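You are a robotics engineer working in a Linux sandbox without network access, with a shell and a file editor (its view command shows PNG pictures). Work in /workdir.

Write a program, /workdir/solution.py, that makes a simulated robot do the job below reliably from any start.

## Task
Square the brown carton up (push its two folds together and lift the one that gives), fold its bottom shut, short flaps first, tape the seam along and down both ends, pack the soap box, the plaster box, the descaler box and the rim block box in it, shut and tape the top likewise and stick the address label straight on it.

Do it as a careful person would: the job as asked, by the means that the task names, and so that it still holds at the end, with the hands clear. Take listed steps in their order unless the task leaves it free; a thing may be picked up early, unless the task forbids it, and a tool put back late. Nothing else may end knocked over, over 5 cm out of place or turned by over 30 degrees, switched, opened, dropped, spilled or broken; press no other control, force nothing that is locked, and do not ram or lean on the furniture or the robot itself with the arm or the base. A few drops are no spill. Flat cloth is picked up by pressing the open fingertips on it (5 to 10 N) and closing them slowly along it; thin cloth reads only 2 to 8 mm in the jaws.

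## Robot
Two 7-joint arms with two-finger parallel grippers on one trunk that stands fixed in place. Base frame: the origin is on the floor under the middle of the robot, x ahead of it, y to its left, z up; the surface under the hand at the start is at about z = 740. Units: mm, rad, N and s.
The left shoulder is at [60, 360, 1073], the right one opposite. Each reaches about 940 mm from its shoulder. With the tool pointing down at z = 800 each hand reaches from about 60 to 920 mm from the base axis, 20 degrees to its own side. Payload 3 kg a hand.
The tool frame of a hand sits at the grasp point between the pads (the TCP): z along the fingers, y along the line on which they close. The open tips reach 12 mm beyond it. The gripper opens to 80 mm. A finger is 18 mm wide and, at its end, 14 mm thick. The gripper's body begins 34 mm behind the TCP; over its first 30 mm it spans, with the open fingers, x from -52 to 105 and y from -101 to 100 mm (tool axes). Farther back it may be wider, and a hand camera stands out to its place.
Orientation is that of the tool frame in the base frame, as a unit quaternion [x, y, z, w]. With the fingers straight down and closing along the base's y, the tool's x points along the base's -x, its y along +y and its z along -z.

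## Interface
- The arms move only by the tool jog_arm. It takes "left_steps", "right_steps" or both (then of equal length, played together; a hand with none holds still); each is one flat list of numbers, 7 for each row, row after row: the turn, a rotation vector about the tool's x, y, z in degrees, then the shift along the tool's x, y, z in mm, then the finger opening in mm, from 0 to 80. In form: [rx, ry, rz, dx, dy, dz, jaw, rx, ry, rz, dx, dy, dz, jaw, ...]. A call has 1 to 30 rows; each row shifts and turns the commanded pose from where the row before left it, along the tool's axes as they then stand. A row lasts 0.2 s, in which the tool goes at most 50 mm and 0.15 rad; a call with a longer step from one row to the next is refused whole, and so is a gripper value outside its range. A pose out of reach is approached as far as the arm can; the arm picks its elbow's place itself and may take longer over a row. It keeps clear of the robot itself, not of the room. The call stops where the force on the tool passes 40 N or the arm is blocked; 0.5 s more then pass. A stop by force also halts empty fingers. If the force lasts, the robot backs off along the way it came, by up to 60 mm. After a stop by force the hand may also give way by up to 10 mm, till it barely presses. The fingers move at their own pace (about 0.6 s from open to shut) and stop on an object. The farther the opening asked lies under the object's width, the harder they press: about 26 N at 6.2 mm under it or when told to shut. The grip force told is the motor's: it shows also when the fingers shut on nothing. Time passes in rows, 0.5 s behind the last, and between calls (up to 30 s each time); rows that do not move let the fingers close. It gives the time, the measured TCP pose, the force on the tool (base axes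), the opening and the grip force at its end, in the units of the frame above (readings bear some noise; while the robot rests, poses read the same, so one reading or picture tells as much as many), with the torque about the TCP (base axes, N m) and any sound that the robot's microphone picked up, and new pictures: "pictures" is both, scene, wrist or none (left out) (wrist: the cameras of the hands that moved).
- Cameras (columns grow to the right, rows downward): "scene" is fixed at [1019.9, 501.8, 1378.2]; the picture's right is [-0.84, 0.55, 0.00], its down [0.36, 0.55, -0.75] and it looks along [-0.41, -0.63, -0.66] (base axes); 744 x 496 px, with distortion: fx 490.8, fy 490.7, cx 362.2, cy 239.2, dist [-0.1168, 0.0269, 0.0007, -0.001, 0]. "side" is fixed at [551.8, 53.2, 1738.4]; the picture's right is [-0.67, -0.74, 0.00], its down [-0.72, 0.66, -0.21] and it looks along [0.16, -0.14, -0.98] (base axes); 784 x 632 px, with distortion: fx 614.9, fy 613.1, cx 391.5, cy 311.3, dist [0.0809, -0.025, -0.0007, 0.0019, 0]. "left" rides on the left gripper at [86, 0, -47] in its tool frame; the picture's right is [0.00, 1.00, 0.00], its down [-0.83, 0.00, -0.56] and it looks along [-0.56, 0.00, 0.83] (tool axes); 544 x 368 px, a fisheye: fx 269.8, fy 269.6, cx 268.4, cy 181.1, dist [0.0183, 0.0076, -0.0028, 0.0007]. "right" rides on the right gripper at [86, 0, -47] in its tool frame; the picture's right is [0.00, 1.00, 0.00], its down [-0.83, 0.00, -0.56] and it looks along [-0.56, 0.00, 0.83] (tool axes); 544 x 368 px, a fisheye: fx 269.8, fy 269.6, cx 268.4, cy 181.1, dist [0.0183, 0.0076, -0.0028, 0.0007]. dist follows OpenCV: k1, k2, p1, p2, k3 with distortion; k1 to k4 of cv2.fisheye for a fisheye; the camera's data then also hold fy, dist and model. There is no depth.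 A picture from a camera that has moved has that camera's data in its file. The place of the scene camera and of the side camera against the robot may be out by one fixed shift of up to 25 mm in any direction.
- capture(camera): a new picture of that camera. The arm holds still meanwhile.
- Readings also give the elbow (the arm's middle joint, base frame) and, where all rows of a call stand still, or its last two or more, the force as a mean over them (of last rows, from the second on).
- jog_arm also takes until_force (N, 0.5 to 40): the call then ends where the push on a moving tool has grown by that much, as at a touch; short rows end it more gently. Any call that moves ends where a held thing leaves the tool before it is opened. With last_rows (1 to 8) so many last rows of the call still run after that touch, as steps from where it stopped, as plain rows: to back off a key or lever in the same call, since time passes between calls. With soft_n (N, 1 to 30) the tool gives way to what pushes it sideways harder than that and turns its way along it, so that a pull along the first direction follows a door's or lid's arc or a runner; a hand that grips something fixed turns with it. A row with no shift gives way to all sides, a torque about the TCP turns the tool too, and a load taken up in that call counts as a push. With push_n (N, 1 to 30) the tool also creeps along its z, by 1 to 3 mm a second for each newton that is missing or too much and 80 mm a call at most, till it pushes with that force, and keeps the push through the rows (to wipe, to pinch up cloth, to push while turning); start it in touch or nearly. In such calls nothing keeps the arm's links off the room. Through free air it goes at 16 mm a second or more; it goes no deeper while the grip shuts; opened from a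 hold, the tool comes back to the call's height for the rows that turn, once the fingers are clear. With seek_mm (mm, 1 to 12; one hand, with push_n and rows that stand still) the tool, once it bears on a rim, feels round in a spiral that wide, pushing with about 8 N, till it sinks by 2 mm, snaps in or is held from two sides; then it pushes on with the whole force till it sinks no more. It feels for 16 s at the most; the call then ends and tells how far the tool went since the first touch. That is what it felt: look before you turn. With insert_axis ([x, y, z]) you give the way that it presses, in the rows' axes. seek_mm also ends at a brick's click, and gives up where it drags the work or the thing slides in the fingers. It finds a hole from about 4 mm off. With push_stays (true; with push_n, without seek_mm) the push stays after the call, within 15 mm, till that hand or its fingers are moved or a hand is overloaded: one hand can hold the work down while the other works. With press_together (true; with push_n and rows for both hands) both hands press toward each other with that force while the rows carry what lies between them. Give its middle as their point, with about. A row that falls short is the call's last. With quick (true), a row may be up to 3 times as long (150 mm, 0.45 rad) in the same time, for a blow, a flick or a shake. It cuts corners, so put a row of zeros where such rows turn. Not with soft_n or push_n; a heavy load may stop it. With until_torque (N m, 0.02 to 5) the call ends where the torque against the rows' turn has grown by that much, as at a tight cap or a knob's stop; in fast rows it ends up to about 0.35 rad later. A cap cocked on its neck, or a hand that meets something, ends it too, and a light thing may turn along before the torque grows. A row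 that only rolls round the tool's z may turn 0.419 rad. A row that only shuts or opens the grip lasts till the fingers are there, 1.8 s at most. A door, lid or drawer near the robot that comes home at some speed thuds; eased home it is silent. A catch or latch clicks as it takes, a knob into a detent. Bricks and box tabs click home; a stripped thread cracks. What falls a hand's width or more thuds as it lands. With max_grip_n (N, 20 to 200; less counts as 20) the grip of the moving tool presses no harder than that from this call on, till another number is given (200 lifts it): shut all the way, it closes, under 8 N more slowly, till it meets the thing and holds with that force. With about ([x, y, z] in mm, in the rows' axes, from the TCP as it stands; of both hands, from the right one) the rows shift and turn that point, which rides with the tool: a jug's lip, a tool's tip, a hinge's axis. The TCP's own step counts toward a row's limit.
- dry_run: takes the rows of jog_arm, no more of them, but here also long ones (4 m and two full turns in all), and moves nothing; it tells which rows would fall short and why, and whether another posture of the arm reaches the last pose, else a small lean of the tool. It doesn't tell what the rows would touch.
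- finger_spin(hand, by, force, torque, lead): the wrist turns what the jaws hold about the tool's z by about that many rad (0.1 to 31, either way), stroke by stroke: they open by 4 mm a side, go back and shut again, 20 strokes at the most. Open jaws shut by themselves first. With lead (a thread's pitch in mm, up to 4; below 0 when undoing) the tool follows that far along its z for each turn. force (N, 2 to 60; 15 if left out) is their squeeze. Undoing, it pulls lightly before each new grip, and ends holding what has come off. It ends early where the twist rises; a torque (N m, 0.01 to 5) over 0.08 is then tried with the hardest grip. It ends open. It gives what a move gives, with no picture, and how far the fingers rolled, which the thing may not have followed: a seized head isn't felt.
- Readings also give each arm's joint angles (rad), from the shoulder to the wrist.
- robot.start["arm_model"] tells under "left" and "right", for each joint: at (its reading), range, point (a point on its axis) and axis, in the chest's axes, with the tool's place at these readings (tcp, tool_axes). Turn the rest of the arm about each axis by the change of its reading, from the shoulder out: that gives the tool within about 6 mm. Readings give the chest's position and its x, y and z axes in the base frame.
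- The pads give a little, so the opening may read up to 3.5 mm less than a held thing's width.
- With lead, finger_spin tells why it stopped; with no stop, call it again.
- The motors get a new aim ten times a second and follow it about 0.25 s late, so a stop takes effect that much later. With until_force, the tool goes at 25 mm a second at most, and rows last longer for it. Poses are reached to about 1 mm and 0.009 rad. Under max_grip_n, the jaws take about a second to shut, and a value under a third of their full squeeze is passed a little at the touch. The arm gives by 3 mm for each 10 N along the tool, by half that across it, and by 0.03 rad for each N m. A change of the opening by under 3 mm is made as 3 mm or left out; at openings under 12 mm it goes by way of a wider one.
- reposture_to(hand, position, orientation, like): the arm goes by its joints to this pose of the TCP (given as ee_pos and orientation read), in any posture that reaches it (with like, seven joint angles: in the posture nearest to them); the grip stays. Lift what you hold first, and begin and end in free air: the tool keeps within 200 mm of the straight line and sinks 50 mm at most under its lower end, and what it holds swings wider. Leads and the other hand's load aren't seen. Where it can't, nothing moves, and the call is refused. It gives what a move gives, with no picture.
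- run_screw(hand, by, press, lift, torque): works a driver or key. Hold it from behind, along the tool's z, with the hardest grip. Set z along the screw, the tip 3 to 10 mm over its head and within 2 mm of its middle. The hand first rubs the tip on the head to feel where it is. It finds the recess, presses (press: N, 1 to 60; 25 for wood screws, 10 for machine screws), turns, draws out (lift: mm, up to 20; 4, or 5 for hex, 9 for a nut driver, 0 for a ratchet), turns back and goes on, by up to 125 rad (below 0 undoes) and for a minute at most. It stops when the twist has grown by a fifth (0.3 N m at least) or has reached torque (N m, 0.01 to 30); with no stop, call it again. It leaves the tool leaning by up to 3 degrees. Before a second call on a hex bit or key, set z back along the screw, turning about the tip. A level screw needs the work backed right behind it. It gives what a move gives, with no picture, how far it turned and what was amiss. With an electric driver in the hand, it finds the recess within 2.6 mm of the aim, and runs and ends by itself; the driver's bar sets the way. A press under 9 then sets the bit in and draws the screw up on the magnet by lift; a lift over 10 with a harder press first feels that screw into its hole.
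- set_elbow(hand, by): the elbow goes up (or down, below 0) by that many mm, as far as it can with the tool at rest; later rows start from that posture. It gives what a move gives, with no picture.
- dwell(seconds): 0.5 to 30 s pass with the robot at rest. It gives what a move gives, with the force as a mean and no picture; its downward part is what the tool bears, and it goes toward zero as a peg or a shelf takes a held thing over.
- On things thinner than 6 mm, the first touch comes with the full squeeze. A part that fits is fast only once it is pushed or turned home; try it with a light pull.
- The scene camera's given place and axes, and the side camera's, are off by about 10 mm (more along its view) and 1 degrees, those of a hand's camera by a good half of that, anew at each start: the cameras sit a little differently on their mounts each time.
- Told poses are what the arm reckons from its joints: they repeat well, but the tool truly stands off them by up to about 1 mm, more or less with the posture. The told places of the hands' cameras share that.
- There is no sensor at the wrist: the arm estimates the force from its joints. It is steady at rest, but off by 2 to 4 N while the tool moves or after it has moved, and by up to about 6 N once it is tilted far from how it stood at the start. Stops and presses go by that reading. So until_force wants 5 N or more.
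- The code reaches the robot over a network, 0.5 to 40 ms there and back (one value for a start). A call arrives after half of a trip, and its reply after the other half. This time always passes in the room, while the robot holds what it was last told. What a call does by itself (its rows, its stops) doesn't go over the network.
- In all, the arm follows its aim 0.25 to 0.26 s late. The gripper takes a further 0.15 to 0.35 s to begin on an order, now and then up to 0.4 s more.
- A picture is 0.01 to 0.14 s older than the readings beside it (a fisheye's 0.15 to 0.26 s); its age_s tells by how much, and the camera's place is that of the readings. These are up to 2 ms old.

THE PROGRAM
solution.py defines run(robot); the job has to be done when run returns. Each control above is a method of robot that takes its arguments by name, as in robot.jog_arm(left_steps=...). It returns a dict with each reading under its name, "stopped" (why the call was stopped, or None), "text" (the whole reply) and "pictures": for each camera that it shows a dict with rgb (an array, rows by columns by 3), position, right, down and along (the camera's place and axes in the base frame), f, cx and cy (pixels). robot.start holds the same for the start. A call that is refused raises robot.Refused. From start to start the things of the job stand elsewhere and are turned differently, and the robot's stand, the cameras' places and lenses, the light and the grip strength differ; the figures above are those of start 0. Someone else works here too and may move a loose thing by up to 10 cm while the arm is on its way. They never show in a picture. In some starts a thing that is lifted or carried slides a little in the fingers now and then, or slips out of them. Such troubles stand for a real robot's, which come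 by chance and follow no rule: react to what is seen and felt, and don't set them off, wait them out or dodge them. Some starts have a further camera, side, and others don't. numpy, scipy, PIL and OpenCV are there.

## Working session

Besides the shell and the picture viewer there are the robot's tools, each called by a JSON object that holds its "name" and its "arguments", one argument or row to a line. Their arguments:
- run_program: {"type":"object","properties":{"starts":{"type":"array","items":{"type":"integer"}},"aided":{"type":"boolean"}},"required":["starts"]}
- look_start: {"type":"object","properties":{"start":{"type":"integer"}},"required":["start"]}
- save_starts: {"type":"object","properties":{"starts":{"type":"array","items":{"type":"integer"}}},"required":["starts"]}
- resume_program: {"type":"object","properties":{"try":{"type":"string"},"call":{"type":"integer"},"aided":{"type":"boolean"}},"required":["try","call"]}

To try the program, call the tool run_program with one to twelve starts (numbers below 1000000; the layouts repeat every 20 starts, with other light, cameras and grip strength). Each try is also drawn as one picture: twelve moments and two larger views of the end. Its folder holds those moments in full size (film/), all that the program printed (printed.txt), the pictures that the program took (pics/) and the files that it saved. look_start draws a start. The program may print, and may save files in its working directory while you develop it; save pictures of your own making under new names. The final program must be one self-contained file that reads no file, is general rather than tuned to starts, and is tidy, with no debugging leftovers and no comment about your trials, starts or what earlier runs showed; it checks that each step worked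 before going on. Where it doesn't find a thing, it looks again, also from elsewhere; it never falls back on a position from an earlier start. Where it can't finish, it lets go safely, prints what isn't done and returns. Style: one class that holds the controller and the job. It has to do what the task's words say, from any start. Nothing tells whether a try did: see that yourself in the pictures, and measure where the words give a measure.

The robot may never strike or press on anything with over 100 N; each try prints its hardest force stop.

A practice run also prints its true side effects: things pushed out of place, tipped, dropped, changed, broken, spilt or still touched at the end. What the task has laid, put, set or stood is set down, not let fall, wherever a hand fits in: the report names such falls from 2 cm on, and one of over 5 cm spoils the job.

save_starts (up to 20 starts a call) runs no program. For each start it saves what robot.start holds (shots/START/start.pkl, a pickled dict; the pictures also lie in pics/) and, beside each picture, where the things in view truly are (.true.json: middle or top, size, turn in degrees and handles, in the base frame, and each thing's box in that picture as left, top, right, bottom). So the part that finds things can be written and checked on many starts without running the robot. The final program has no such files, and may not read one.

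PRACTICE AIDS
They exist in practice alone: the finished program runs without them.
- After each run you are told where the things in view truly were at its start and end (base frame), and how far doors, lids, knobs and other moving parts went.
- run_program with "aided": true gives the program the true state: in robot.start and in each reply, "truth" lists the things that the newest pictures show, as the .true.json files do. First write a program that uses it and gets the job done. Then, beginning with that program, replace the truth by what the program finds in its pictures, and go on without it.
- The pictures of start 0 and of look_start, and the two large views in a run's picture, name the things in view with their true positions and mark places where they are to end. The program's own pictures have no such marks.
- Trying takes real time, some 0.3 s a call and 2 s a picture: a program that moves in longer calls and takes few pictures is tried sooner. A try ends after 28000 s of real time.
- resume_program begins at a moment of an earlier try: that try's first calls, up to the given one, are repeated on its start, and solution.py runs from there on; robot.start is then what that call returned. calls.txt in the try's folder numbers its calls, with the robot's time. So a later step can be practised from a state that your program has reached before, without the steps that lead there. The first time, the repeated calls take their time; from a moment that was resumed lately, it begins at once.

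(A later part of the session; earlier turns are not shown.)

```bash
cd /workdir; cat src/b_vision.py
```

```text
def features(view):
    grey = cv2.cvtColor(view.rgb, cv2.COLOR_RGB2GRAY)
    found, codes = cv2.SIFT_create(contrastThreshold=0.01, edgeThreshold=8).detectAndCompute(grey, view.free)
    rays = camera_rays(view, np.array([point.pt for point in found]) - 0.25)
    return rays, np.sqrt(codes / codes.sum(axis=1, keepdims=True))


def matched_rays(views):
    """For each pair of views, the rays to the details that both of them show."""
    found = [features(view) for view in views]
    pairs = []
    for i, j in combinations(range(len(views)), 2):
        (rays_i, codes_i), (rays_j, codes_j) = found[i], found[j]
        planes = unit(np.cross(rays_i @ views[i].axes.T, views[j].origin - views[i].origin))
        likeness = np.where(np.abs(planes @ views[j].axes @ rays_j.T) < 0.08, codes_i @ codes_j.T, 0)
        best = np.argsort(-likeness, axis=1)[:, :2]
        rows = np.arange(len(best))
        apart = np.sqrt(np.maximum(2 - 2 * likeness[rows[:, None], best], 0))
        sure = (apart[:, 0] < np.minimum(0.5, 0.75 * apart[:, 1])) & (likeness.argmax(axis=0)[best[:, 0]] == rows)
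        pairs.append((views[i], views[j], rays_i[sure], rays_j[best[sure, 0]]))
    return pairs


def find_mount(views):
    """The mount error that makes the views of one camera agree, and how many details then do."""
    pairs = matched_rays(views)

    def misfit(mount):
        for view in views:
            remount(view, mount)
        errors = []
        for first, second, rays_1, rays_2 in pairs:
            rays_1, rays_2 = rays_1 @ first.axes.T, rays_2 @ second.axes.T
            base = second.origin - first.origin
            plane_1, plane_2 = np.cross(rays_1, base), np.cross(rays_2, base)
            scale = first.focal[0] / np.sqrt((plane_1 ** 2 + plane_2 ** 2).sum(axis=1))
            errors.append(scale * (plane_1 * rays_2).sum(axis=1))
        return np.concatenate(errors + [mount[:3], mount[3:] / 15])

    mount = np.zeros(6)
    for pixels in (4, 1.5, 0.5):
        mount = least_squares(misfit, mount, loss='cauchy', f_scale=pixels, x_scale=[1, 1, 1, 6, 6, 6]).x
    return mount, int((np.abs(misfit(mount)) < 1).sum())


# ---------------------------------------------------------------- colours and edges

# Hues as log(red / green) and log(blue / green) against the table's, and how far off they may be.
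HUES = {'brown': (0.38, -0.49, 24), 'red': (1.0, -0.2, 22), 'purple': (0.6, 0.21, 26), 'green': (-0.29, -0.44, 35),
        'blue': (-0.25, 0.29, 35), 'yellow': (0.27, -0.95, 15), 'red or orange': (0.65, -0.5, 55)}


def ramp(value, none, full):
    return np.clip((value - none) / (full - none), 0, 1)


def lookup(image, pixels):
    """Values of an image at pixels of any shape, zero outside it."""
    flat = pixels.reshape(-1, pixels.shape[-2], 2).astype(np.float32)
    return cv2.remap(image, flat, None, cv2.INTER_LINEAR).reshape(pixels.shape[:-1] + image.shape[2:])


def log_colours(view):
    """Two hue channels and the brightness."""
    red, green, blue = cv2.split(np.log(cv2.GaussianBlur(view.rgb.astype(np.float32), (0, 0), 0.7) + 8))
    return cv2.merge([red - green, blue - green, (red + green + blue) / 3])


def table_colour(views, table):
    """The commonest colour in the table's plane."""
    grid = np.stack(np.meshgrid(np.arange(580, 1000, 10), np.arange(-650, 400, 10), [table]), axis=-1)[:, :, 0]
    pixels = [project(view, grid) for view in views]
    colours = np.vstack([lookup(log_colours(view), at)[lookup(view.free, at) > 0] for view, at in zip(views, pixels)])
    counts, us, vs = np.histogram2d(colours[:, 0], colours[:, 1], bins=100, range=((-1, 1), (-1, 1)))
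    i, j = np.unravel_index(cv2.GaussianBlur(counts, (0, 0), 1).argmax(), counts.shape)
    return np.median(colours[np.hypot(colours[:, 0] - us[i], colours[:, 1] - vs[j]) < 0.08], axis=0)


def develop(view, ground):
    """Add the colours against the table's, and the edges (by twice their angle), to a view."""
    view.colours = log_colours(view) - np.float32(ground)
    weighted = view.colours * np.float32([1.5, 1.5, 1])
    gx, gy = cv2.Sobel(weighted, -1, 1, 0, scale=1 / 8), cv2.Sobel(weighted, -1, 0, 1, scale=1 / 8)
    xx, xy, yy = (gx * gx).sum(axis=2), (gx * gy).sum(axis=2), (gy * gy).sum(axis=2)
    strongest = cv2.dilate(xx + yy, np.ones((5, 5), np.uint8)) + 0.025 ** 2
    view.edges = cv2.merge([(xx - yy) / strongest, 2 * xy / strongest]) * view.free[..., None]
    view.tints = {}


def tint(view, colour):
    """How surely each pixel has this colour, from 0 to 1."""
    if colour not in view.tints:
        u, v, light = cv2.split(view.colours)
        if colour == 'white':
            sure = ramp(light, -0.15, 0.2) * ramp(np.hypot(u - 0.15, v + 0.12), 0.17, 0.1)
        else:
            u0, v0, spread = HUES[colour]
            along = (u * u0 + v * v0) / (u0 * u0 + v0 * v0)
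            off = np.abs(np.degrees(np.arctan2(u * v0 - v * u0, u * u0 + v * v0)))
            sure = ramp(along, 0.58 if colour == 'brown' else 0.4, 0.8) * ramp(off, spread, 0.6 * spread)
        view.tints[colour] = sure.astype(np.float32)
    return view.tints[colour]


def seen_share(views, images, points):
    """For each point the mean of the images over the views that show it, and the number of these."""
    total, count = 0, 0
    for view, image in zip(views, images):
        pixels = project(view, points)
        shown = lookup(view.free, pixels) > 0
        total, count = total + shown * lookup(image, pixels), count + shown
    return total / np.maximum(count, 1), count


# ---------------------------------------------------------------- fitting solid models to views
# A model turns a vector of parameters into parts: (shape, position, axes).

def block(size, tinted=True, spacing=9):
    half = np.array(size, float) / 2
    points, tangents = [], []
    for axis in np.flatnonzero(half > 3):
        count = math.ceil(2 * half[axis] / spacing)
        for step, first, second in product((np.arange(count) + 0.5) / count * 2 - 1, (-1, 1), (-1, 1)):
            points.append(np.insert([float(first), second], axis, step) * half)
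            tangents.append(np.eye(3)[axis])
    return SimpleNamespace(points=np.array(points), tangents=np.array(tangents), tinted=tinted,
                           normals=np.vstack([np.eye(3), -np.eye(3)]), offsets=np.r_[half, half])


def cylinder(radius, height, tinted=True):
    turn = np.linspace(0, 2 * np.pi, 40, endpoint=False)
    out = np.column_stack([np.cos(turn), np.sin(turn), 0 * turn])
    return SimpleNamespace(points=np.vstack([radius * out + side * height / 2 * Z for side in (1, -1)]),
                           tangents=np.tile(np.cross(Z, out), (2, 1)), tinted=tinted,
                           normals=np.vstack([out, Z, -Z]), offsets=np.r_[[radius] * 40, height / 2, height / 2])


def first_hit(parts, origin, rays):
    """How far each ray goes before it meets a part, and whether that part has the model's colour."""
    distance, tinted = np.full(len(rays), np.inf), np.zeros(len(rays))
    for shape, position, axes in parts:
        normals = shape.normals @ axes.T
        speed = rays @ normals.T + 1e-12
        reach = (shape.offsets - normals @ (origin - position)) / speed
        enter = np.where(speed < 0, reach, -np.inf).max(axis=1)
        hit = (enter > 0) & (enter < np.where(speed > 0, reach, np.inf).min(axis=1)) & (enter < distance)
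        distance[hit], tinted[hit] = enter[hit], shape.tinted
    return distance, tinted


def edge_points(parts):
    return np.vstack([position + shape.points @ axes.T for shape, position, axes in parts])


def visible_edges(parts, view):
    """The edge points that a view shows: numbers, pixels, normals, and the side that the colour is on."""
    points = edge_points(parts)
    pixels = project(view, points)
    along = project(view, points + np.vstack([shape.tangents @ axes.T for shape, _, axes in parts])) - pixels
    away = np.linalg.norm(points - view.origin, axis=1)
    shown = np.flatnonzero((lookup(view.free, pixels) > 0) & (np.linalg.norm(along, axis=1) * away > 60))
    distance, _ = first_hit(parts, view.origin, unit(points[shown] - view.origin))
    shown = shown[distance > away[shown] - 0.7]
    normals = unit(along[shown][:, ::-1] * [1, -1])
    sides = [first_hit(parts, view.origin, camera_rays(view, pixels[shown] + step * normals) @ view.axes.T)[1]
             for step in (1.2, -1.2)]
    return shown, pixels[shown], normals, sides[0] - sides[1]


def evidence(view, colour, pixels, normals, sides, offsets):
    """How much the picture looks like the model's edge, at these offsets across each edge point."""
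    across = pixels[:, None] + normals[:, None] * offsets[:, None]
    doubled = np.column_stack([normals[:, 0] ** 2 - normals[:, 1] ** 2, 2 * normals[:, 0] * normals[:, 1]])
    edge = np.maximum((lookup(view.edges, across) * doubled[:, None]).sum(axis=2), 0)
    image, step = tint(view, colour), 2.5 * normals[:, None]
    change = sides[:, None] * (lookup(image, across + step) - lookup(image, across - step))
    return edge * np.where(sides[:, None] == 0, 0.5, 0.4 + 1.6 * np.maximum(change, 0))


def judge(model, params, views, colour):
    """The net support for a model's edges, and the share of its outline that is really there."""
    support, outline = 0, []
    parts = model(params)
    for view in views:
        _, pixels, normals, sides = visible_edges(parts, view)
        if len(pixels):
            found = evidence(view, colour, pixels, normals, sides, np.linspace(-1.5, 1.5, 5)).max(axis=1)
            support += (found - np.where(sides == 0, 0.15, 0.6)).sum()
            outline += list(found[sides != 0] > 0.6)
    return support, sum(outline) / (len(outline) + 5)


def refine(model, params, span, views, colour):
    """The best parameters within about this span, with the model's motion taken as linear."""
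    parts = model(params)
    free = np.flatnonzero(span)
    nudged = np.array([edge_points(model(params + 0.1 * span * np.eye(len(span))[i])) for i in free])
    seen = [(view, *visible_edges(parts, view)) for view in views]
    seen = [entry for entry in seen if len(entry[1])]
    if not seen:
        return params
    slopes = np.hstack([10 * ((project(view, nudged[:, shown]) - pixels) * normals).sum(axis=2)
                        for view, shown, pixels, normals, _ in seen])
    reach = np.clip(2 * np.percentile(np.linalg.norm(slopes, axis=0), 90), 4, 70)
    offsets = np.linspace(-reach, reach, 161)
    profiles = np.vstack([evidence(view, colour, *edges, offsets) for view, _, *edges in seen])
    profiles = gaussian_filter1d(profiles, 4, axis=1)
    profiles[:, [0, -1]] = 0
    profiles /= profiles.max(axis=1).mean() + 1e-6
    rows, random = np.arange(len(profiles)), np.random.default_rng(0)
    trials = random.uniform(-1, 1, (1500, len(free))) * random.uniform(0, 1, (1500, 1)) ** 0.3
    for width in (0.2, 0.12, 0.07, 0.04, 0.02, 0):
        columns = np.clip(np.rint(80 + trials @ slopes * (80 / reach)), 0, 160).astype(int)
        order = np.argsort((trials ** 2).sum(axis=1) - profiles[rows, columns].sum(axis=1))
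        best = trials[order[:12]]
        changed = random.random((360, len(free))) < max(0.5, 1 / len(free))
        trials = np.vstack([best, np.repeat(best, 30, axis=0) + changed * random.normal(0, width, changed.shape)])
    result = params.copy()
    result[free] += best.mean(axis=0) * span[free]
    return result


def fit(model, guess, span, views, colour, scan=()):
    """Fit a model to views from a guess; gives its parameters and the share of its outline found.

    The parameters named in scan move few edges, and are also tried one by one over their whole span.
    """
    params, span = np.array(guess, float), np.array(span, float)
    for scale in (1, 0.4, 0.15, 0.08):
        params = refine(model, params, span * scale, views, colour)
        for i in scan if scale == 0.15 else ():
            values = np.r_[params[i], guess[i] + np.arange(-span[i], span[i] + 1, 2.5)]
            trials = np.where(np.arange(len(span)) == i, values[:, None], params)
            params = max(trials, key=lambda p: judge(model, p, views, colour)[0])
    return params, judge(model, params, views, colour)[1]


def spot(views, colour, size, height, area):
    """Where a level rectangle of this colour lies in an area (x, x, y, y): x, y and the long side's heading."""
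    xs, ys = np.arange(area[0], area[1], 4.0), np.arange(area[2], area[3], 4.0)
    grid = np.stack(np.meshgrid(xs, ys, [height], indexing='ij'), axis=-1)[:, :, 0]
    share, _ = seen_share(views, [tint(view, colour) for view in views], grid)
    steps = 4.0 * np.arange(-int(math.hypot(*size) / 8 + 4), int(math.hypot(*size) / 8 + 4) + 1)
    best = (-1, None)
    for heading in range(0, 180, 6):
        long = np.abs(steps[:, None] * cos(heading) + steps * sin(heading)) - size[0] / 2
        short = np.abs(steps * cos(heading) - steps[:, None] * sin(heading)) - size[1] / 2
        outside = np.maximum(long, short)
        inner, rim = outside <= 0, (outside > 0) & (outside < 14)
        score = cv2.filter2D(share.astype(np.float32), -1, inner / inner.sum() - 0.7 * rim / rim.sum(),
                             borderType=cv2.BORDER_CONSTANT)
        i, j = np.unravel_index(score.argmax(), score.shape)
        if score[i, j] > best[0]:
            best = (score[i, j], vec(xs[i], ys[j], heading))
    return best[1] if best[0] > 0.2 else None


# ---------------------------------------------------------------- the things of the job

LENGTH, WIDTH, HEIGHT, FLAP, BOARD = 240, 170, 101, 86, 3.5
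BOXES = {'rim block box': ('yellow', (88, 50, 32)), 'descaler box': ('blue', (80, 48, 34)),
         'plaster box': ('green', (90, 52, 26)), 'soap box': ('purple', (85, 54, 30))}
FLAP_STAGES = (0, 0, 0, 0), (0, 65, 0, 65), (0, 88, 40, 88), (42, 88, 35, 88), (90, 90, 90, 90)
LABEL, PINCH, FEEDER_HEIGHT = (114, 76, 1), 17, 75
GUN_HEIGHT, GUN_GRASP, ROLLER = 29, vec(43, 0, -3), vec(230, -34.5, 0)
GUN_STANCES = (GUN_HEIGHT, np.eye(3)), (18, rot(Y, -7) @ rot(X, 90)), (32, rot(Y, -20) @ rot(X, -90))
GUN_COLOUR, GUN_HAND = 'red or orange', rot(Y, -15) @ DOWN

WALLS = [block((side, BOARD, HEIGHT)) for side in (LENGTH, WIDTH)]
FLAPS = [block((side, BOARD, FLAP)) for side in (LENGTH - 6, WIDTH - 6)]
HANDLE, STRIP = block((127.5, 20.6, 30), spacing=6), block((103, 1, 48), spacing=3)
ROLL, HUB, WHEEL = cylinder(53.5, 48), cylinder(36.5, 49.5), cylinder(12, 48)
FEEDER = block((144, 120, FEEDER_HEIGHT + 2))
PALM, CAMERA, FINGER = block((62, 202, 70)), block((160, 50, 80)), block((18, 16, 46))
WRIST, FOREARM = cylinder(52, 120), cylinder(46, 150)


def carton_parts(centre, axes, corner, upper, lower):
    """Walls and flaps round the third axis; corner is 90 when square.

    The flaps are folded in by the angles given, in the order right, far, left, near.
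    """
    along, across, up = axes.T
    slant = cos(corner) * along + sin(corner) * across
    folds = [centre + s * LENGTH / 2 * along + t * WIDTH / 2 * slant for s, t in ((-1, -1), (1, -1), (1, 1), (-1, 1))]
    parts = []
    for i, run in enumerate((along, slant, -along, -slant)):
        inward = np.cross(up, run)
        middle = (folds[i] + folds[(i + 1) % 4]) / 2 - BOARD / 2 * inward
        parts.append((WALLS[i % 2], middle, np.column_stack([run, inward, up])))
        for end, angle in ((1, upper[i]), (-1, lower[i])):
            out = end * cos(angle) * up + sin(angle) * inward
            hinge = middle + end * (HEIGHT / 2 - BOARD * (i % 2)) * up
            parts.append((FLAPS[i % 2], hinge + FLAP / 2 * out, np.column_stack([run, np.cross(out, run), out])))
    return parts


def lying_model(table):
    """The carton lying on a long wall: that wall's x, y and heading, and the angle of its corner."""
    def model(p):
        along = rot(Z, p[2]) @ X
        centre = vec(p[0], p[1], table + BOARD) + WIDTH / 2 * (cos(p[3]) * along + sin(p[3]) * Z)
        return carton_parts(centre, np.column_stack([along, Z, np.cross(along, Z)]), p[3], [0] * 4, [0] * 4)
    return model


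def standing_model(rim, lower):
    """The carton standing on end: x, y, heading, the angle of its corner and its upper flaps' angles."""
    def model(p):
        return carton_parts(vec(p[0], p[1], rim - HEIGHT / 2), rot(Z, p[2]), p[3], p[4:8], [lower] * 4)
    return model


def level_model(size, z):
    """A block that lies level with its middle at this height: x, y and heading."""
    shape = block(size, spacing=5)
    return lambda p: [(shape, vec(p[0], p[1], z), rot(Z, p[2]))]


def gun_parts(position, axes):
    """The tape gun, from the middle of its handle: x to the nose, y to the roll, z along the roll's axis."""
    roll = position + axes @ vec(124, 25.6, 0)
    return [(HANDLE, position, axes), (ROLL, roll, axes), (HUB, roll, axes), (WHEEL, position + axes @ ROLLER, axes),
            (STRIP, position + axes @ vec(195, 5, 0), axes @ rot(Z, -62))]


def resting_gun(table, height, turn):
    """The tape gun on the table, flat or on an edge: its handle's x, y and heading."""
    return lambda p: gun_parts(vec(p[0], p[1], table + height), rot(Z, p[2]) @ turn)


def gap(first, second):
    """About how far two lists of parts are apart; below zero where they overlap."""
    return min((((points - position) @ axes) @ shape.normals.T - shape.offsets).max(axis=1).min()
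               for points, parts in ((edge_points(first), second), (edge_points(second), first))
               for shape, position, axes in parts)
```

```bash
cd /workdir; cat src/d_square.py src/e_flaps.py
```

```text
    # ------------------------------------------------------------ squaring the carton up

    def find_flat(self):
        views = []
        for place in ((650, -290, self.table + 290, 0, -22), (660, -170, self.table + 270, -40, -12)):
            self.move(right=looking(*place))
            views += self.look('right')
        self.rest('right')
        guess = spot(views, 'brown', (LENGTH + WIDTH, HEIGHT + 2 * FLAP), self.table + 8, (480, 1020, -620, 100))
        if guess is None:
            raise RuntimeError('the flat carton is not to be seen')
        heading = guess[2] - 180
        wall = guess[:2] - WIDTH / 2 * (rot(Z, heading) @ X)[:2]
        self.lying, share = fit(lying_model(self.table), (*wall, heading, 2), (14, 14, 5, 0), views, 'brown')
        if share < 0.6:
            raise RuntimeError('the carton does not lie flat')

    def confirm_flat(self):
        """From just above its folds: see that there is still card close inside all four of its edges."""
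        views, axes = self.look(*HANDS), rot(Z, self.lying[2])
        run, side = np.tile(np.linspace(-1, 1, 21), (2, 1)), np.outer((-1, 1), np.ones(21))
        ring = np.stack([np.vstack([side, run]) * ((LENGTH + WIDTH) / 2 - 9) + WIDTH / 2,
                         np.vstack([run, side]) * (HEIGHT / 2 + FLAP - 9), np.full((4, 21), 8)], axis=-1)
        share, count = seen_share(views, [tint(view, 'brown') for view in views],
                                  vec(*self.lying[:2], self.table) + ring @ axes.T)
        if (share.sum(axis=1) < 0.7 * (count > 0).sum(axis=1)).any():
            raise RuntimeError('the flat carton is no longer there')

    def bring_flat(self):
        """Slide the flat carton, by its side edges, to where both hands reach its folds."""
        goal = vec(660, -176, -90)

        def grip(place, squeeze, height):
            along = rot(Z, place[2]) @ X
            away = np.cross(Z, along)
            wall = vec(place[0], place[1], self.table + height) - 93 * away
            return (touching(wall - (117 - squeeze) * along, rot(away, 4) @ frame(-Z, -along), 50, -9),
                    touching(wall + (288 - squeeze) * along, rot(away, -14) @ frame(-Z, along), 50, -9))

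        for _ in range(4):
            self.find_flat()
            if norm(self.lying[:2] - goal[:2]) < 7 and abs(self.lying[2] - goal[2]) < 2.5:
                return
            self.move(*grip(self.lying, -8, 90))
            self.move(*grip(self.lying, -8, 55))
            self.trim(*HANDS)
            self.confirm_flat()
            self.move(*grip(self.lying, -8, 2), step=10)
            self.move(*grip(self.lying, 4, 2), step=4)
            self.move_both([grip(self.lying[:3] + part * (goal - self.lying[:3]), 4, 2)
                            for part in (0.25, 0.5, 0.75, 1)], step=10, turn=1.5)
            self.move_both([grip(goal, -6, 3), grip(goal, -6, 130)], step=20)
            self.rest(*HANDS)
        raise RuntimeError('the flat carton does not slide into place')

    def move_both(self, pairs, **options):
        return self.move([pair[0] for pair in pairs], [pair[1] for pair in pairs], **options)

    def square_up(self):
        """Open the carton until it is square, take it between the hands and stand it up, bottom on top."""
        self.bring_flat()
        along = rot(Z, self.lying[2]) @ X
        away = np.cross(Z, along)
        hinge = vec(*self.lying[:2], self.table + BOARD) + LENGTH / 2 * along

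        def tips(side, point, lean, corner=-9):
            return touching(point, rot(away, side * lean) @ frame(-Z, side * along), 50, corner)

        def left(rise, lean, squeeze):
            return tips(-1, hinge + (LENGTH - squeeze) * (sin(rise) * Z - cos(rise) * along), lean)

        def right(rise, lean, squeeze, overlap=6):
            outward, under = cos(rise) * along + sin(rise) * Z, sin(rise) * along - cos(rise) * Z
            point = hinge + (WIDTH - squeeze) * outward
            point = point + rot(away, lean) @ (min(3, rise / 8) * along - overlap * Z)
            if rise > 30:
                point = point + under * max(0, BOARD - (point - hinge) @ under)
            return tips(1, point, lean)

        # Feel the table beside the folds, push the folds together and lift the right one.
        beside = moved(left(0, 5, -9), -BOARD * Z), moved(right(1.9, -5, -9), -3.1 * Z)
        self.move_both([[moved(pose, height * Z) for pose in beside] for height in (90, 55)])
        self.trim(*HANDS)
        self.confirm_flat()
        self.move(*[moved(pose, 6 * Z) for pose in beside], step=8)
        for depth in (3, 5, 7):
            self.move(*[moved(pose, -depth * Z) for pose in beside], step=1)
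            self.note('touch', [(self.pose(h)[0][2] - pose[0][2], self.force(h)[2]) for h, pose in zip(HANDS, beside)])
            if min(self.force(hand)[2] for hand in HANDS) > 6:
                break
        self.move(moved(left(0, 5, -9), -Z), right(1.9, -5, -9), step=3)
        self.note('beside', [(self.pose(h)[0][2] - pose[0][2], self.force(h)[2]) for h, pose in zip(HANDS, beside)])
        self.move(moved(left(0, 5, 11), -Z), right(1.9, -5, 11), step=5)
        self.move([moved(left(0, 5, squeeze), -Z) for squeeze in (11, 11, 10, 3)],
                  [right(6, -4, 11), right(12, 2, 11), right(22, 10, 9), right(36, 15, 2)], step=8)
        views = self.look(*HANDS)
        shut, opened = (judge(lying_model(self.table), np.r_[self.lying[:3], corner], views, 'brown')[0]
                        for corner in (2, 35))
        self.note('pop', shut, opened)
        if opened < shut:
            self.move(moved(left(0, 5, -9), 100 * Z), right(40, 15, -30))
            raise RuntimeError('the folds did not give')

        # Raise the left fold until the carton stands on a short wall, then push it square.
        stages = (12, 42, 17), (25, 48, 19), (38, 54, 22), (52, 58, 28), (64, 62, 35)
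        self.move_both([(left(rise, min(45, 7 + 0.8 * rise), 1), right(other, lean, 1, 8))
                        for rise, other, lean in stages], step=10)
        self.move_both([(left(64, left_lean, 0), right(rise, lean, 1, 6 if rise > 5 else 4))
                        for left_lean, rise, lean in ((55, 45, 32), (68, 28, 27), (80, 12, 22), (90, 4, 20))], step=12)
        middle = hinge + WIDTH / 2 * along + 155 * Z

        def pusher(depth, up=0):
            return tips(-1, middle - (88.5 - depth) * along + up * Z, 90, 0)

        def plate(depth, up=0):
            return touching(middle + (88.5 - depth) * along + up * Z, frame(-along, -away), 80)

        def slant(corner):
            return cos(corner) / sin(corner)

        self.move([pusher(-103, 35), pusher(-164 * slant(63))], step=10)
        self.move(right=[tips(1, hinge + 188 * along + 25 * Z, 25), tips(1, hinge + 192 * along + 110 * Z, 50),
                         plate(-8, 35), plate(101 * slant(63) - 5)], step=15)
        self.move_both([(pusher(-164 * slant(corner)), plate(101 * slant(corner) - 3)) for corner in (70, 80, 90)],
                       step=10)
        self.move(pusher(5), plate(5), step=3)
        if (self.force('right') - self.force('left')) @ along < 8:
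            raise RuntimeError('the carton is not between the hands')

        def carry(point, turned, roll=0):
            tip = point - 83.5 * turned @ along - 9 * sin(roll) * turned @ along
            position, axes, jaw = plate(5)
            return (touching(tip, rot(Z, roll) @ turned @ pusher(5)[1], 50),
                    (point + turned @ (position - middle), turned @ axes, jaw))

        heading, roll = -20, 14
        swing = heading - 90 - self.lying[2]
        start = middle + 30 * Z
        goal = vec(686, -175, self.table + FLAP + HEIGHT / 2 - 1) + 35 * rot(Z, heading) @ X
        self.move_both([carry(start + part * (goal + 62 * Z - start),
                              rot(Z, part * (swing + roll)) @ rot(-along, 90 * part)) for part in np.linspace(0, 1, 7)],
                       step=15, turn=6)
        self.move_both([carry(goal + (62 - 52 * part) * Z, rot(Z, swing + roll * (1 - part)) @ rot(-along, 90),
                              roll * part) for part in (1 / 3, 2 / 3, 1)], step=10)
        holding = carry(goal, rot(Z, swing) @ rot(-along, 90), roll)
        self.move(*holding, step=4)
        out = rot(Z, heading) @ Y
        self.move(moved(holding[0], 15 * out), moved(holding[1], -15 * out), step=5)
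        self.move(moved(holding[0], 30 * out + 150 * Z), moved(holding[1], -30 * out + 150 * Z))
        self.rim, self.lower_flaps = self.table + FLAP + HEIGHT - 0.5, 0
        self.carton = vec(691, -177, heading, 90, 0, 0, 0, 0)

    # ------------------------------------------------------------ folding flaps

    def place(self):
        """The middle of the standing carton's rim, and its directions: to its far end and to its left."""
        along = rot(Z, self.carton[2]) @ X
        return vec(*self.carton[:2], self.rim), along, np.cross(Z, along)

    def locate(self, views, drift=20, flaps=(8, 8, 8, 8), least=0.4):
        """Follow the standing carton, which is known within this drift and its flaps within these angles."""
        model = standing_model(self.rim, self.lower_flaps)
        span = (drift, drift, drift / 3, 2 if self.lower_flaps else drift / 3, *flaps)
        found, share = fit(model, self.carton, span, views, 'brown', [i for i in range(4, 8) if span[i] > 8])
        if share < least:
            raise RuntimeError('the carton is not where it should be')
        self.carton = found

    def review(self):
        """Look at the standing carton afresh, however far its flaps are folded."""
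        self.move(looking(560, 0, self.rim + 200, -45), looking(560, -330, self.rim + 200, 45))
        views, model = self.look(*HANDS), standing_model(self.rim, self.lower_flaps)
        fits = [fit(model, (*self.carton[:4], *flaps), (35, 35, 12, 5, 12, 12, 12, 12), views, 'brown', range(4, 8))[0]
                for flaps in FLAP_STAGES]
        self.carton = max(fits, key=lambda p: judge(model, p, views, 'brown')[0])
        self.locate(views, 8, (10, 10, 10, 10))
        self.rest(*HANDS)

    def misplacement(self):
        """The way from the carton to where the tape gun reaches both of its ends: along it, across it and round."""
        return (WORK_PLACE - self.carton[:3]) @ rot(Z, self.carton[2])

    def straighten(self):
        """Slide the standing carton sideways and round, between both hands, into line with the work place."""
        def clamp(place, depth, up=0):
            along, left, _ = rot(Z, place[2]).T
            point = vec(*place[:2], self.rim - 28 + up) - 55 * along
            return [touching(point + side * (WIDTH / 2 + BOARD - depth) * left,
                             rot(along, -52 * side) @ frame(-Z, side * left), 80, -9) for side in (1, -1)]

        if norm(self.misplacement()[1:] / (13, 4)) < 1:
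            return
        start, goal = self.carton[:3].copy(), WORK_PLACE - self.misplacement()[0] * rot(Z, WORK_PLACE[2]) @ X
        self.rest(*HANDS)
        self.move_both([clamp(start, -50, 170), clamp(start, -35, 40)])
        self.trim(*HANDS)
        self.move(*clamp(start, -10), step=15)
        self.move(*clamp(start, 7), step=3)
        self.move_both([clamp(start + part * (goal - start), 7) for part in (0.5, 1)], step=6, turn=1.5)
        self.move(*clamp(goal, -10), step=5)
        self.move_both([clamp(goal, -35, 40), clamp(goal, -50, 170)], step=25)
        self.carton[:3] = goal
        self.rest(*HANDS)
        self.review()
        if norm(self.misplacement()[1:] / (13, 4)) > 1.4:
            raise RuntimeError('the carton does not slide into place')

    def fold_short_flaps(self):
        """Bend both short flaps far in, each with the inner finger of one hand, so that they stay down."""
        def pose(end, inward, up):
            centre, along, left = self.place()
            lean, jaw = rot(left, -12), 80 if end < 0 else 66
            point = centre + end * (LENGTH / 2 - inward) * along + (up - 4) * Z + end * (jaw / 2 + 14) * lean @ along
            return touching(point, lean @ frame(-Z, -end * left), jaw, 26)

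        def bending(angle):
            if angle <= 90:
                return 46 * sin(angle) - BOARD * cos(angle), 50 * cos(angle) + BOARD * sin(angle)
            lever = 32 - 0.16 * (angle - 90)
            return lever + 14, (lever * cos(angle) + BOARD) / sin(angle) - 0.15 * (angle - 90)

        centre, along, left = self.place()
        self.move((centre + 180 * left - 60 * along + 170 * Z, rot(along, -40) @ frame(-Z, left - along), 80),
                  (centre - 180 * left + 60 * along + 170 * Z, rot(along, 40) @ frame(-Z, -along), 80))
        self.locate(self.look(*HANDS), 30)
        self.taped = False
        self.move(pose(-1, -20, 125), pose(1, -14, 104))
        self.trim(*HANDS)
        self.locate(self.look(*HANDS), 6)
        self.move(pose(-1, -20, 55), pose(1, -14, 55), step=15)
        self.move_both([(pose(-1, *bending(angle)), pose(1, *bending(angle)))
                        for angle in (10, 30, 60, 90, 110, 120, 134)], step=8)
        self.move_both([(pose(-1, 39, 6), pose(1, 39, 6)), (pose(-1, 20, 45), pose(1, 20, 45)),
                        (pose(-1, -10, 125), pose(1, 0, 104))], step=12)
        self.carton[[5, 7]] = 62
        self.locate(self.look(*HANDS), 15, (8, 15, 8, 15))
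        if self.carton[[5, 7]].min() < 55:
            raise RuntimeError('a short flap springs back too far')

    def fold_long_flaps(self):
        """While the right hand keeps the short flaps down, fold the long ones over them by their edges."""
        def pose(side, inward, up, lean, offset, overlap=0):
            centre, along, left = self.place()
            axes = rot(along, -side * lean) @ frame(-Z, left)
            point = centre + offset * along + side * (WIDTH / 2 - inward) * left + up * Z + overlap * axes[:, 2]
            return touching(point, axes, 80, 9 * side)

        def on_edge(side, angle, press):
            return pose(side, 85 * sin(angle) - BOARD * cos(angle), 85 * cos(angle) + BOARD * sin(angle) - press,
                        np.interp(angle, (15, 80), (90, 58)), -145, 16)

        def keeper(shift, up, jaw=80, sideways=-4):
            centre, along, left = self.place()
            point = centre + shift * along + sideways * left + up * Z
            return touching(point, rot(along, 30) @ frame(-Z, left), jaw, -9)

        def bend(hand, side, first, last):
            self.move(**{hand: [on_edge(side, angle, 4) for angle in np.linspace(first, last, 6)]}, step=5)

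        def land(hand, side):
            angle = self.carton[5 + side] if self.carton[5 + side] > 12 else 0
            self.move(**{hand: on_edge(side, angle, -18)}, step=20)
            self.trim(hand)
            self.move(**{hand: on_edge(side, angle, -2)}, step=5)
            self.move(**{hand: on_edge(side, angle, 4)}, step=2)
            return angle

        centre, along, left = self.place()
        self.move([pose(1, -70, 170, 30, -125), pose(1, -110, 110, 60, -125)])
        if self.carton[6] < 30:
            self.move(right=[(centre - 40 * left + 190 * Z, rot(along, 15) @ frame(-Z, -along), 80),
                             keeper(0, 170, 80, 5)])
            self.locate(self.look(*HANDS), 6, (4, 10, 4, 10))
            self.move(right=[keeper(0, 130, 80, 5), keeper(0, 70)], step=25)
            self.trim('right')
            self.move(right=[keeper(*point) for point in riding_flaps(LENGTH / 2, self.carton[[7, 5]], -8)], step=8)
            self.carton[[5, 7]] = 91
            self.locate(self.look(*HANDS), 15, (6, 0, 6, 0))
            self.move(pose(1, -50, 125, 80, -135))
            bend('left', 1, land('left', 1), 45)
            out = self.aim['right'][1][:, 2]
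            self.move(right=[moved(self.aim['right'], -30 * out), moved(self.aim['right'], -120 * out),
                             pose(-1, -30, 130, 70, -100), on_edge(-1, 0, -25)], step=15)
            bend('left', 1, 52, 86)
            self.move([on_edge(1, angle, 0) for angle in (70, 55, 40)]
                      + [on_edge(1, 30, -50), pose(1, -80, 130, 50, -125)], step=12)
            self.carton[5:] = 88, 40, 88
        else:
            self.move(right=[pose(-1, -60, 170, 45, -100), on_edge(-1, 0, -25)], step=25)
        self.locate(self.look(*HANDS), 12, (6, 6, 12, 6))
        bend('right', -1, land('right', -1), 45)
        bend('right', -1, 52, 86)
        self.move(right=[on_edge(-1, angle, 0) for angle in (70, 55, 40)] + [on_edge(-1, 30, -60)], step=12)
        self.move(right=[pose(-1, -60, 170, 45, -100)])
        self.rest(*HANDS)
        self.review()
        if self.carton[[4, 6]].min() < 28:
            raise RuntimeError('a long flap springs back too far')
```

```bash
cd /workdir; cat src/f_tape.py src/h_label.py src/z_run.py
```

```text
    # ------------------------------------------------------------ taping

    def find_gun(self):
        """Where the tape gun lies; if it has fallen on an edge, it is tipped flat again first."""
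        views = []
        for place in ((600, -480, self.table + 270, -20, -10), (660, -560, self.table + 250, 20, -10)):
            self.move(right=looking(*place))
            views += self.look('right')
        found = []
        for (height, turn), back in product(GUN_STANCES, (0, 180)):
            model = resting_gun(self.table, height, turn)
            guess = spot(views, 'red', (128, 24), self.table + height + 11, (560, 1000, -800, -380))
            if guess is None:
                raise RuntimeError('the tape gun is not to be seen')
            place, _ = fit(model, guess - (0, 0, back), (12, 12, 8), views, GUN_COLOUR)
            found.append((judge(model, place, views, GUN_COLOUR)[0], place, model(place)[1]))
        _, place, (_, roll, axes) = max(found, key=lambda entry: entry[0])
        if axes[2, 2] < 0.5:
            way, top = -axes[:, 2], roll + 53.5 * Z
            self.stroke('right', pressing(top + 17 * way, rot(Z, place[2]) @ rot(Y, -20) @ DOWN),
                        tipping(way, top[2] - self.table))
            raise RuntimeError('the tape gun did not lie flat')
        return place

    def holding_gun(self, position, axes, jaw=0):
        """The right hand's pose that has the tape gun here."""
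        offset, turn = self.gun_hold
        return position - axes @ turn.T @ offset, axes @ turn.T, jaw

    def over_gun(self, place, up, jaw=0):
        return self.holding_gun(vec(*place[:2], self.table + GUN_HEIGHT + up), rot(Z, place[2]), jaw)

    def take_gun(self):
        """Take the tape gun by its handle, leaning so that its butt comes to rest under the camera."""
        self.gun_hold = GUN_HAND.T @ -GUN_GRASP, GUN_HAND.T
        place = self.find_gun()
        self.move(right=self.over_gun(place, 75, 60))
        self.trim('right')
        close, share = fit(resting_gun(self.table, *GUN_STANCES[0]), place, (8, 8, 3), self.look('right'), GUN_COLOUR)
        if share < 0.5 or norm((close - place) * (0.5, 1, 1)) > 6:
            raise RuntimeError('the tape gun is no longer there')
        self.move(right=[self.over_gun(place, 45, 44), self.over_gun(place, 0, 44)], step=15, max_grip_n=200)
        if self.gun_place is None:
            self.gun_place = place
        if not self.shut('right', 23, 200):
            raise RuntimeError('the tape gun is not between the fingers')
        self.move(right=self.over_gun(place, 150), step=15)
        self.move(right=(vec(690, -520, self.table + 270),), step=15)
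        gun_truth(self)

    def rolling(self, x, z, tilt, side=0):
        """The right hand's pose that has the gun's roller here on the carton, its handle raised by tilt."""
        centre, along, left = self.place()
        axes = frame(-left, cos(tilt) * along - sin(tilt) * Z)
        return self.holding_gun(centre + x * along + side * left + z * Z - axes @ ROLLER, axes)

    def roller(self):
        """Where the gun's roller is: along the carton, to its left and over its rim."""
        (position, axes, _), (offset, turn) = self.pose('right'), self.gun_hold
        return (position + axes @ (offset + turn @ ROLLER) - self.place()[0]) @ rot(Z, self.carton[2])

    def roll(self, *path, step=4):
        """Take the roller through these places, and tell what was heard meanwhile."""
        self.heard = []
        self.move(right=[self.rolling(*point) for point in path], step=step, turn=3 if step < 10 else 5)
        return ' '.join(self.heard)

    def measure_gun(self):
        """Hold the gun over the seam and see from the near end how it lies in the fingers."""
        def held(p):
            axes = tool_axes @ turn @ from_rotvec(np.radians(p[3:]))
            return position + axes @ (turn.T @ offset + p[:3]), axes

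        centre, along, left = self.place()
        self.roll((100, 110, 80, -130), (140, 95, 80), step=25)
        self.move((centre - 110 * along + 190 * Z, rot(left, -50) @ frame(-Z, -along), 80))
        views = self.look('left')
        (position, tool_axes, _), (offset, turn) = self.pose('right'), self.gun_hold
        found, share = fit(lambda p: gun_parts(*held(p)), np.zeros(6), (12, 1, 6, 1, 7, 2), views, GUN_COLOUR)
        if share < 0.5:
            raise RuntimeError('the tape gun is not in the hand as it should be')
        origin, axes = held(found)
        self.gun_hold = tool_axes.T @ (origin - position), tool_axes.T @ axes
        gun_truth(self)
        return views

    def bear_down(self, idle):
        """Press the left fingers on the flaps until these are shut and the carton cannot slide."""
        for _ in range(3):
            position, axes, _ = self.pose('left')
            high = (position + axes @ vec(9, 0, TIP))[2] - self.rim - 2.2
            force = self.force('left')[2] - idle
            deeper = max(1.3 * high, (22 - force) / 2)
            if deeper < 1 or force > 27:
                return
            self.move(moved(self.aim['left'], -min(deeper, 6) * Z), step=3)

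    def hold_flaps(self, views):
        """Press both long flaps shut with a left finger on each, and so drag the carton in reach of the gun."""
        def pose(shift, up, jaw, lean=15):
            centre, along, left = self.place()
            return touching(centre - 70 * along + shift * left + up * Z, rot(left, -lean) @ frame(-Z, -along), jaw, 9)

        self.move(pose(0, 130, 80))
        self.trim('left')
        self.locate(views + self.look('left'), 12, (12, 0, 12, 0))
        idle = self.force('left')[2]
        self.move([pose(*point) for point in riding_flaps(WIDTH / 2, self.carton[[4, 6]], -3)], step=8)
        self.bear_down(idle)
        self.carton[4:] = 90
        way = self.misplacement()[0]
        way = way * (abs(way) > 12) * self.place()[1]
        self.move(moved(self.aim['left'], way), step=3)
        self.carton[:2] += way[:2] / 2
        self.locate(self.look('left'), 8 + norm(way) / 2, (3, 0, 3, 0), 0.3)
        position, axes, jaw = self.aim['left']
        tips, tilted = position + axes @ vec(9, 0, TIP), rot(axes[:, 1], -15) @ axes
        self.move(touching(tips, tilted, jaw, 9), turn=3)

    def start_tape(self):
        """Dab the tape's end on the far wall, briskly because the gun slowly gives way in the fingers."""
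        self.roll((160, 60, 90), (160, -46, 100), step=25)
        self.trim('right')
        self.roll((150, -46, 98), step=10)
        for z in (-46, -37, -26, -8):
            for depth in (117, 111):
                if 'rip' in self.roll(*[(x, z, 98) for x in (150, 150, depth, depth, depth, 150)], step=45):
                    break

    def end_tape(self):
        """Dab the tape down the near wall, ever deeper as the carton may give way, and tilt the blade into it."""
        self.roll((-135, 25, 40), (-156, 25, 34), (-156, -9, 27), step=10)
        for x, z in ((-129, -9), (-125, -20), (-121, -30), (-117, -39), (-113, -46)):
            self.roll((-146, z, 27), step=10)
            if 'snap' in self.roll((x, z, 27), (x, z, 27), (-140, z, 27)) and z < -30:
                break
        self.roll((-140, -42, 27), (-112, -42, 27))
        for tilt in (35, 45, 55):
            if 'snap' in self.roll((-112, -42, tilt)):
                break
        self.roll((-160, -40, 50), (-190, -20, 55), step=8)

    def feel_top(self, x, tilt):
        """Let the roller down on the seam, and allow for how far the gun has crept out of the fingers."""
        self.roll((150, 45, 90), (x, 45, tilt), step=10)
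        idle = self.force('right')[2]
        self.move(right=self.rolling(x, 0, tilt), step=2, until_force=8)
        self.wait('right', 2)
        pressing = self.force('right')[2] - idle
        creep = self.pose('right')[0][2] + pressing / 2.5 - self.rolling(x, BOARD + 12, tilt)[0][2]
        self.note('creep', creep, pressing)
        offset, turn = self.gun_hold
        self.gun_hold = offset + creep * turn[:, 0], turn

    def tape_seam(self):
        """Lay tape up the far end, along the seam and down the near end, and cut it."""
        def holder(x, y, up):
            return touching(centre + x * along + y * left + up * Z, rot(along, -45) @ frame(-Z, left), 80, 9)

        self.hold_flaps(self.measure_gun())
        centre, along, left = self.place()
        self.start_tape()
        self.feel_top(107, 80)
        self.roll((107, 9, 80), (-5, 8, 80), step=6)

        # The flaps are held by tape now, so the left hand makes way and only keeps the carton still.
        self.move(moved(self.aim['left'], 25 * Z), step=5)
        self.move([moved(self.aim['left'], 35 * Z - 40 * along + 30 * left),
                   (centre - 120 * along + 170 * left + 90 * Z, rot(along, -30) @ frame(-Z, left - along), 80),
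                   holder(-30, 80, 45), holder(-30, 48, 15)])
        self.trim('left')
        idle = self.force('left')[2]
        self.move(holder(-30, 48, -5), step=3)
        self.bear_down(idle)
        self.roll((-60, 4, 62), (-112, -2, 46), (-124, 0, 44), step=6)
        self.end_tape()
        self.taped = True
        self.move(moved(self.aim['left'], 80 * Z))
        gun_truth(self)

    def return_gun(self):
        place, (x, side, _) = self.gun_place, self.roller()
        if side > -150:
            self.roll((1.05 * x, 95, 75, side - 30), (np.clip(x, -120, 100), 110, 80, -200), step=25)
        self.move(right=[(vec(690, -520, self.table + 310), *self.over_gun(place, 0)[1:]),
                         self.over_gun(place, 100), self.over_gun(place, 25)], step=25, turn=5)
        self.move(right=self.over_gun(place, 0), step=4)
        self.wait('right', 3, 44)
        self.gun_place = None
        self.move(right=self.over_gun(place, 150, 44), step=25)
        self.rest(*HANDS)

    def bare_length(self, views):
        """How much of the tape's way, along the seam and down both ends, has the hue of the card beside it."""
        centre, along, left = self.place()
        ways = [(end * along, centre + end * (LENGTH / 2 + BOARD) * along - np.outer(range(12, 48, 2), Z))
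                for end in (1, -1)] + [(Z, centre + BOARD * Z + np.outer(range(-108, 109, 2), along))]
        across = np.outer((-14, -10, -6, 6, 10, 14, -52, -46, -40, 40, 46, 52), left)
        bare = 0
        for normal, points in ways:
            contrast = np.zeros(len(points))
            for view in views:
                pixels = project(view, points[:, None] + across)
                hues = lookup(view.colours, pixels)[..., :2]
                change = np.linalg.norm(np.median(hues[:, :6], axis=1) - np.median(hues[:, 6:], axis=1), axis=1)
                shown = lookup(view.free, pixels).all(axis=1) & ((view.origin - points) @ normal > 0)
                contrast = np.maximum(contrast, shown * change)
            self.note('contrast', 100 * contrast[::1 if len(points) < 30 else 8])
            bare += 2 * int((contrast < 0.07).sum())
        return bare

    def check_tape(self):
        centre, along, left = self.place()
        self.move((centre - 150 * along + 20 * left + 90 * Z, rot(left, -10) @ frame(-Z, -along), 80))
        views = self.look('left')
        self.rest('left')
        self.move(right=[(centre + 60 * along - 200 * left + 150 * Z, frame(-Z, -left), 80),
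                         (centre + 130 * along - 90 * left + 110 * Z, rot(along, 10) @ frame(-Z, along - left), 80)])
        views += self.look('right')
        self.move(right=(centre + 60 * along - 200 * left + 150 * Z, frame(-Z, -left), 80))
        self.rest('right')
        self.locate(views, 15, (0, 0, 0, 0))
        self.taped = self.bare_length(views) <= 4
        if not self.taped:
            raise RuntimeError('the tape does not cover the seam and both ends')

    def tape(self):
        if not self.taped:
            self.straighten()
            self.take_gun()
            self.tape_seam()
            self.return_gun()
        self.check_tape()

    def tidy_gun(self):
        """Put the tape gun back in its place if it slipped from the fingers on its way there."""
        if self.gun_place is not None:
            self.take_gun()
            self.return_gun()

    # ------------------------------------------------------------ turning the carton over

    def quarter_turn(self, start, heading, end, last_heading, leans):
        """Take the carton between the hands at start, tip it away from the robot and set it down at end."""
        def clamp(point, axes, depth):
            along, left, _ = axes.T
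            return [touching(point + side * (88.5 - depth) * left,
                             frame(sin(lean) * along - side * cos(lean) * left, -along), 50, 9 if lean else 0)
                    for side, lean in zip((1, -1), leans)]

        def carried(part):
            point = start + part * (end - start)
            point[2] = self.table + 16 + (vec(start[2], end[2]) - self.table) @ (cos(90 * part), sin(90 * part))
            return clamp(point, rot(Z, heading + part * (last_heading - heading)) @ rot(Y, 90 * part), 5)

        first, last = rot(Z, heading), rot(Z, last_heading) @ rot(Y, 90)
        if self.aim['left'][1][2, 2] < -0.9:
            self.move_both([clamp(start + 120 * Z, first, -70), clamp(start + 20 * Z, first, -30)], step=25)
        self.move(*clamp(start, first, -12), step=25)
        self.trim(*HANDS)
        self.move(*clamp(start, first, 5), step=3)
        self.note('clamp', (self.force('left') - self.force('right')) @ first[:, 1])
        if (self.force('left') - self.force('right')) @ first[:, 1] < 8:
            raise RuntimeError('the carton is not between the hands')
        self.move_both([carried(part) for part in np.linspace(0, 1, 10)], step=20, turn=6)
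        self.move(*clamp(end, last, 5), step=4)
        self.move(*clamp(end, last, -25), step=6)

    def turn_over(self):
        """Stand the carton on its taped bottom, by two quarter turns."""
        centre, along, _ = self.place()
        table = self.table
        self.quarter_turn(vec(*centre[:2], table + 143) - 50 * along, self.carton[2], vec(645, -165, table + 173.5), 0,
                          (20, 0))
        goal, heading = vec(636, -146, table + 85), -19
        self.quarter_turn(vec(606.5, -165, table + 150), 0, goal + 26.5 * rot(Z, heading) @ X, heading, (20, 10))
        out = rot(Z, heading) @ Y
        self.move(moved(self.aim['left'], 35 * out + 180 * Z), moved(self.aim['right'], -35 * out + 180 * Z))
        self.rim, self.lower_flaps = table + HEIGHT + 1, 90
        self.carton = vec(*goal[:2], heading, 90, 0, 0, 0, 0)
        self.rest(*HANDS)
        self.review()
        if self.carton[4:].max() > 25:
            raise RuntimeError('the carton does not stand open')

    # ------------------------------------------------------------ the label

    def peel_label(self):
        """Pinch the label's free end from the front and peel it off its feeder."""
        def pose(forward, up, jaw):
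            out = rot(Z, self.label[2]) @ X
            point = vec(*self.label[:2], self.table + FEEDER_HEIGHT + up) + (forward + PINCH - LABEL[0] / 2) * out
            return touching(point, frame(out - Z, np.cross(Z, out)), jaw)

        self.look_round('label')
        self.move([pose(-60, 160, 40), pose(-45, 30, 40)])
        self.trim('left')
        close, share = fit(level_model(LABEL, self.table + FEEDER_HEIGHT), self.label, (8, 8, 3), self.look('left'),
                           'white')
        if share < 0.5 or norm(close - self.label) > 6:
            raise RuntimeError('the label is no longer there')
        self.move([pose(-40, 0, 40), pose(0, 0, 40)], step=10, max_grip_n=200)
        self.move([pose(0, 0, 0)] * 2 + [pose(2, 6, 0), pose(3, 10, 0)] + [pose(3, 10, 0)] * 3)
        self.move([pose(4, 20, 0), pose(12, 45, 0), pose(28, 78, 0), pose(22, 115, 0)], step=5)
        self.move(pose(-60, 170, 0), step=15)
        if judge(level_model(LABEL, self.table + FEEDER_HEIGHT), close, self.look('left'), 'white')[1] > 0.4:
            raise RuntimeError('the label stays on its feeder')

    def lay_label(self):
        """Let the label's hanging end down on the left flap, lay the rest after it and press it on."""
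        def pose(x, z, tilt, jaw=0):
            point = centre + x * along + 44 * left + (3 + z) * Z + min(jaw, 4) * (sin(tilt) * along + cos(tilt) * Z)
            return touching(point, frame(cos(tilt) * along - sin(tilt) * Z, left), jaw)

        def finger(x, up):
            return pressing(centre + x * along + 44 * left + (3 + up) * Z, rot(left, -25) @ frame(-Z, left))

        centre, along, left = self.place()
        self.move([pose(-10, 150, 45), pose(0, 110, 45)], step=15)
        self.trim('left')
        self.move([pose(*point) for point in ((0, 95, 45), (-2, 80, 45), (-8, 70, 45), (-18, 55, 48), (-27, 38, 52),
                                              (-32, 26, 60))], step=4)
        self.move([pose(-32, 26, 60, 14)] * 4)
        self.move([pose(x, z, 60, 14) for x, z in ((-38, 20), (-50, 20), (-70, 22), (-90, 50))], step=4)
        self.move([finger(-40, 90)])
        found, share = fit(level_model(LABEL, self.rim + 3), (*(centre + 20 * along + 44 * left)[:2], self.carton[2]),
                           (25, 25, 8), self.look('left'), 'white')
        if share < 0.4:
            raise RuntimeError('the label does not lie on the carton')
        middle = (vec(*found[:2], 0) - centre) @ along
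        for x in (38, 0, -38):
            self.move(finger(middle + x, 15), step=15)
            self.move([finger(middle + x, -4)] * 4, step=4)
            self.note('dab', self.force('left'))
            self.move(finger(middle + x, 25), step=10)
        self.move([finger(middle, 90)])
        self.move((None, None, 80))
        found, share = fit(level_model(LABEL, self.rim + 3), found, (10, 10, 5), self.look('left'), 'white')
        self.rest('left')
        if share < 0.7 or abs(found[2] - self.carton[2]) > 5:
            raise RuntimeError('the label is not flat and straight')

    # ------------------------------------------------------------ the job

    def withdraw(self):
        """Back both hands off what they touch, put back what they hold, and bring them to rest."""
        ups = {}
        for hand in HANDS:
            position, axes, _ = self.pose(hand)
            self.aim[hand] = position, axes, self.aim[hand][2]
            if hand == 'left' or not self.holds(hand):
                stretched = self.reply[hand + '_joint angles'][3] < 0.9
                inward = 40 * stretched * unit((SHOULDER[hand] - position) * (1, 1, 0))
                back = position - 20 * axes[:, 2] + inward
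                ups[hand] = (vec(*(back + inward)[:2], max(back[2], self.table + 300, (self.rim or 0) + 120)),)
                with suppress(RuntimeError):
                    self.move(**{hand: [(back,), ups[hand]]}, step=15)
        self.move(**ups, step=15)
        if self.holds('left'):
            self.move([moved(self.taken_from[:2], height * Z) for height in (220, 20)], step=25)
            self.move(self.taken_from[:2], step=4, until_force=10)
            self.wait('left', 4, self.taken_from[2])
            self.move(moved(self.taken_from, 220 * Z))
        if self.holds('right'):
            self.return_gun()
        self.rest(*HANDS)

    def attempt(self, step, tries):
        """Try a step until it works, and tell whether it did."""
        for tried in range(tries):
            try:
                if tried:
                    self.withdraw()
                if tried and self.carton is not None:
                    self.review()
                step()
                return True
            except (RuntimeError, self.robot.Refused) as trouble:
                print('Trouble:', trouble)
                self.note('TROUBLE', str(trouble))
        with suppress(RuntimeError, self.robot.Refused):
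            self.withdraw()
        return False

    def steps(self):
        """What is to be done, how, and how often that may be tried."""
        def closing(end):
            return [('fold the short %s flaps' % end, self.fold_short_flaps, 3),
                    ('fold the long %s flaps' % end, self.fold_long_flaps, 3), ('tape the ' + end, self.tape, 6)]

        return [('look over the table', self.survey, 2), ('square the carton up', self.square_up, 4),
                *closing('bottom'), ('turn the carton over', self.turn_over, 2),
                *[('pack the ' + name, partial(self.pack_on_pile if i else self.pack_at_end, name), 6)
                  for i, name in enumerate(BOXES)],
                ('slide the carton out', self.slide_out, 3), *closing('top'),
                ('put the tape gun back', self.tidy_gun, 3), ('peel the label', self.peel_label, 3),
                ('stick the label on', self.lay_label, 1)]

    def run(self):
        steps = self.steps()
        while steps and self.attempt(*steps[0][1:]):
            steps.pop(0)
        print('Not done: ' + ', '.join(name for name, *_ in steps) if steps else 'The job is done.')


def run(robot):
    CartonJob(robot).run()
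```

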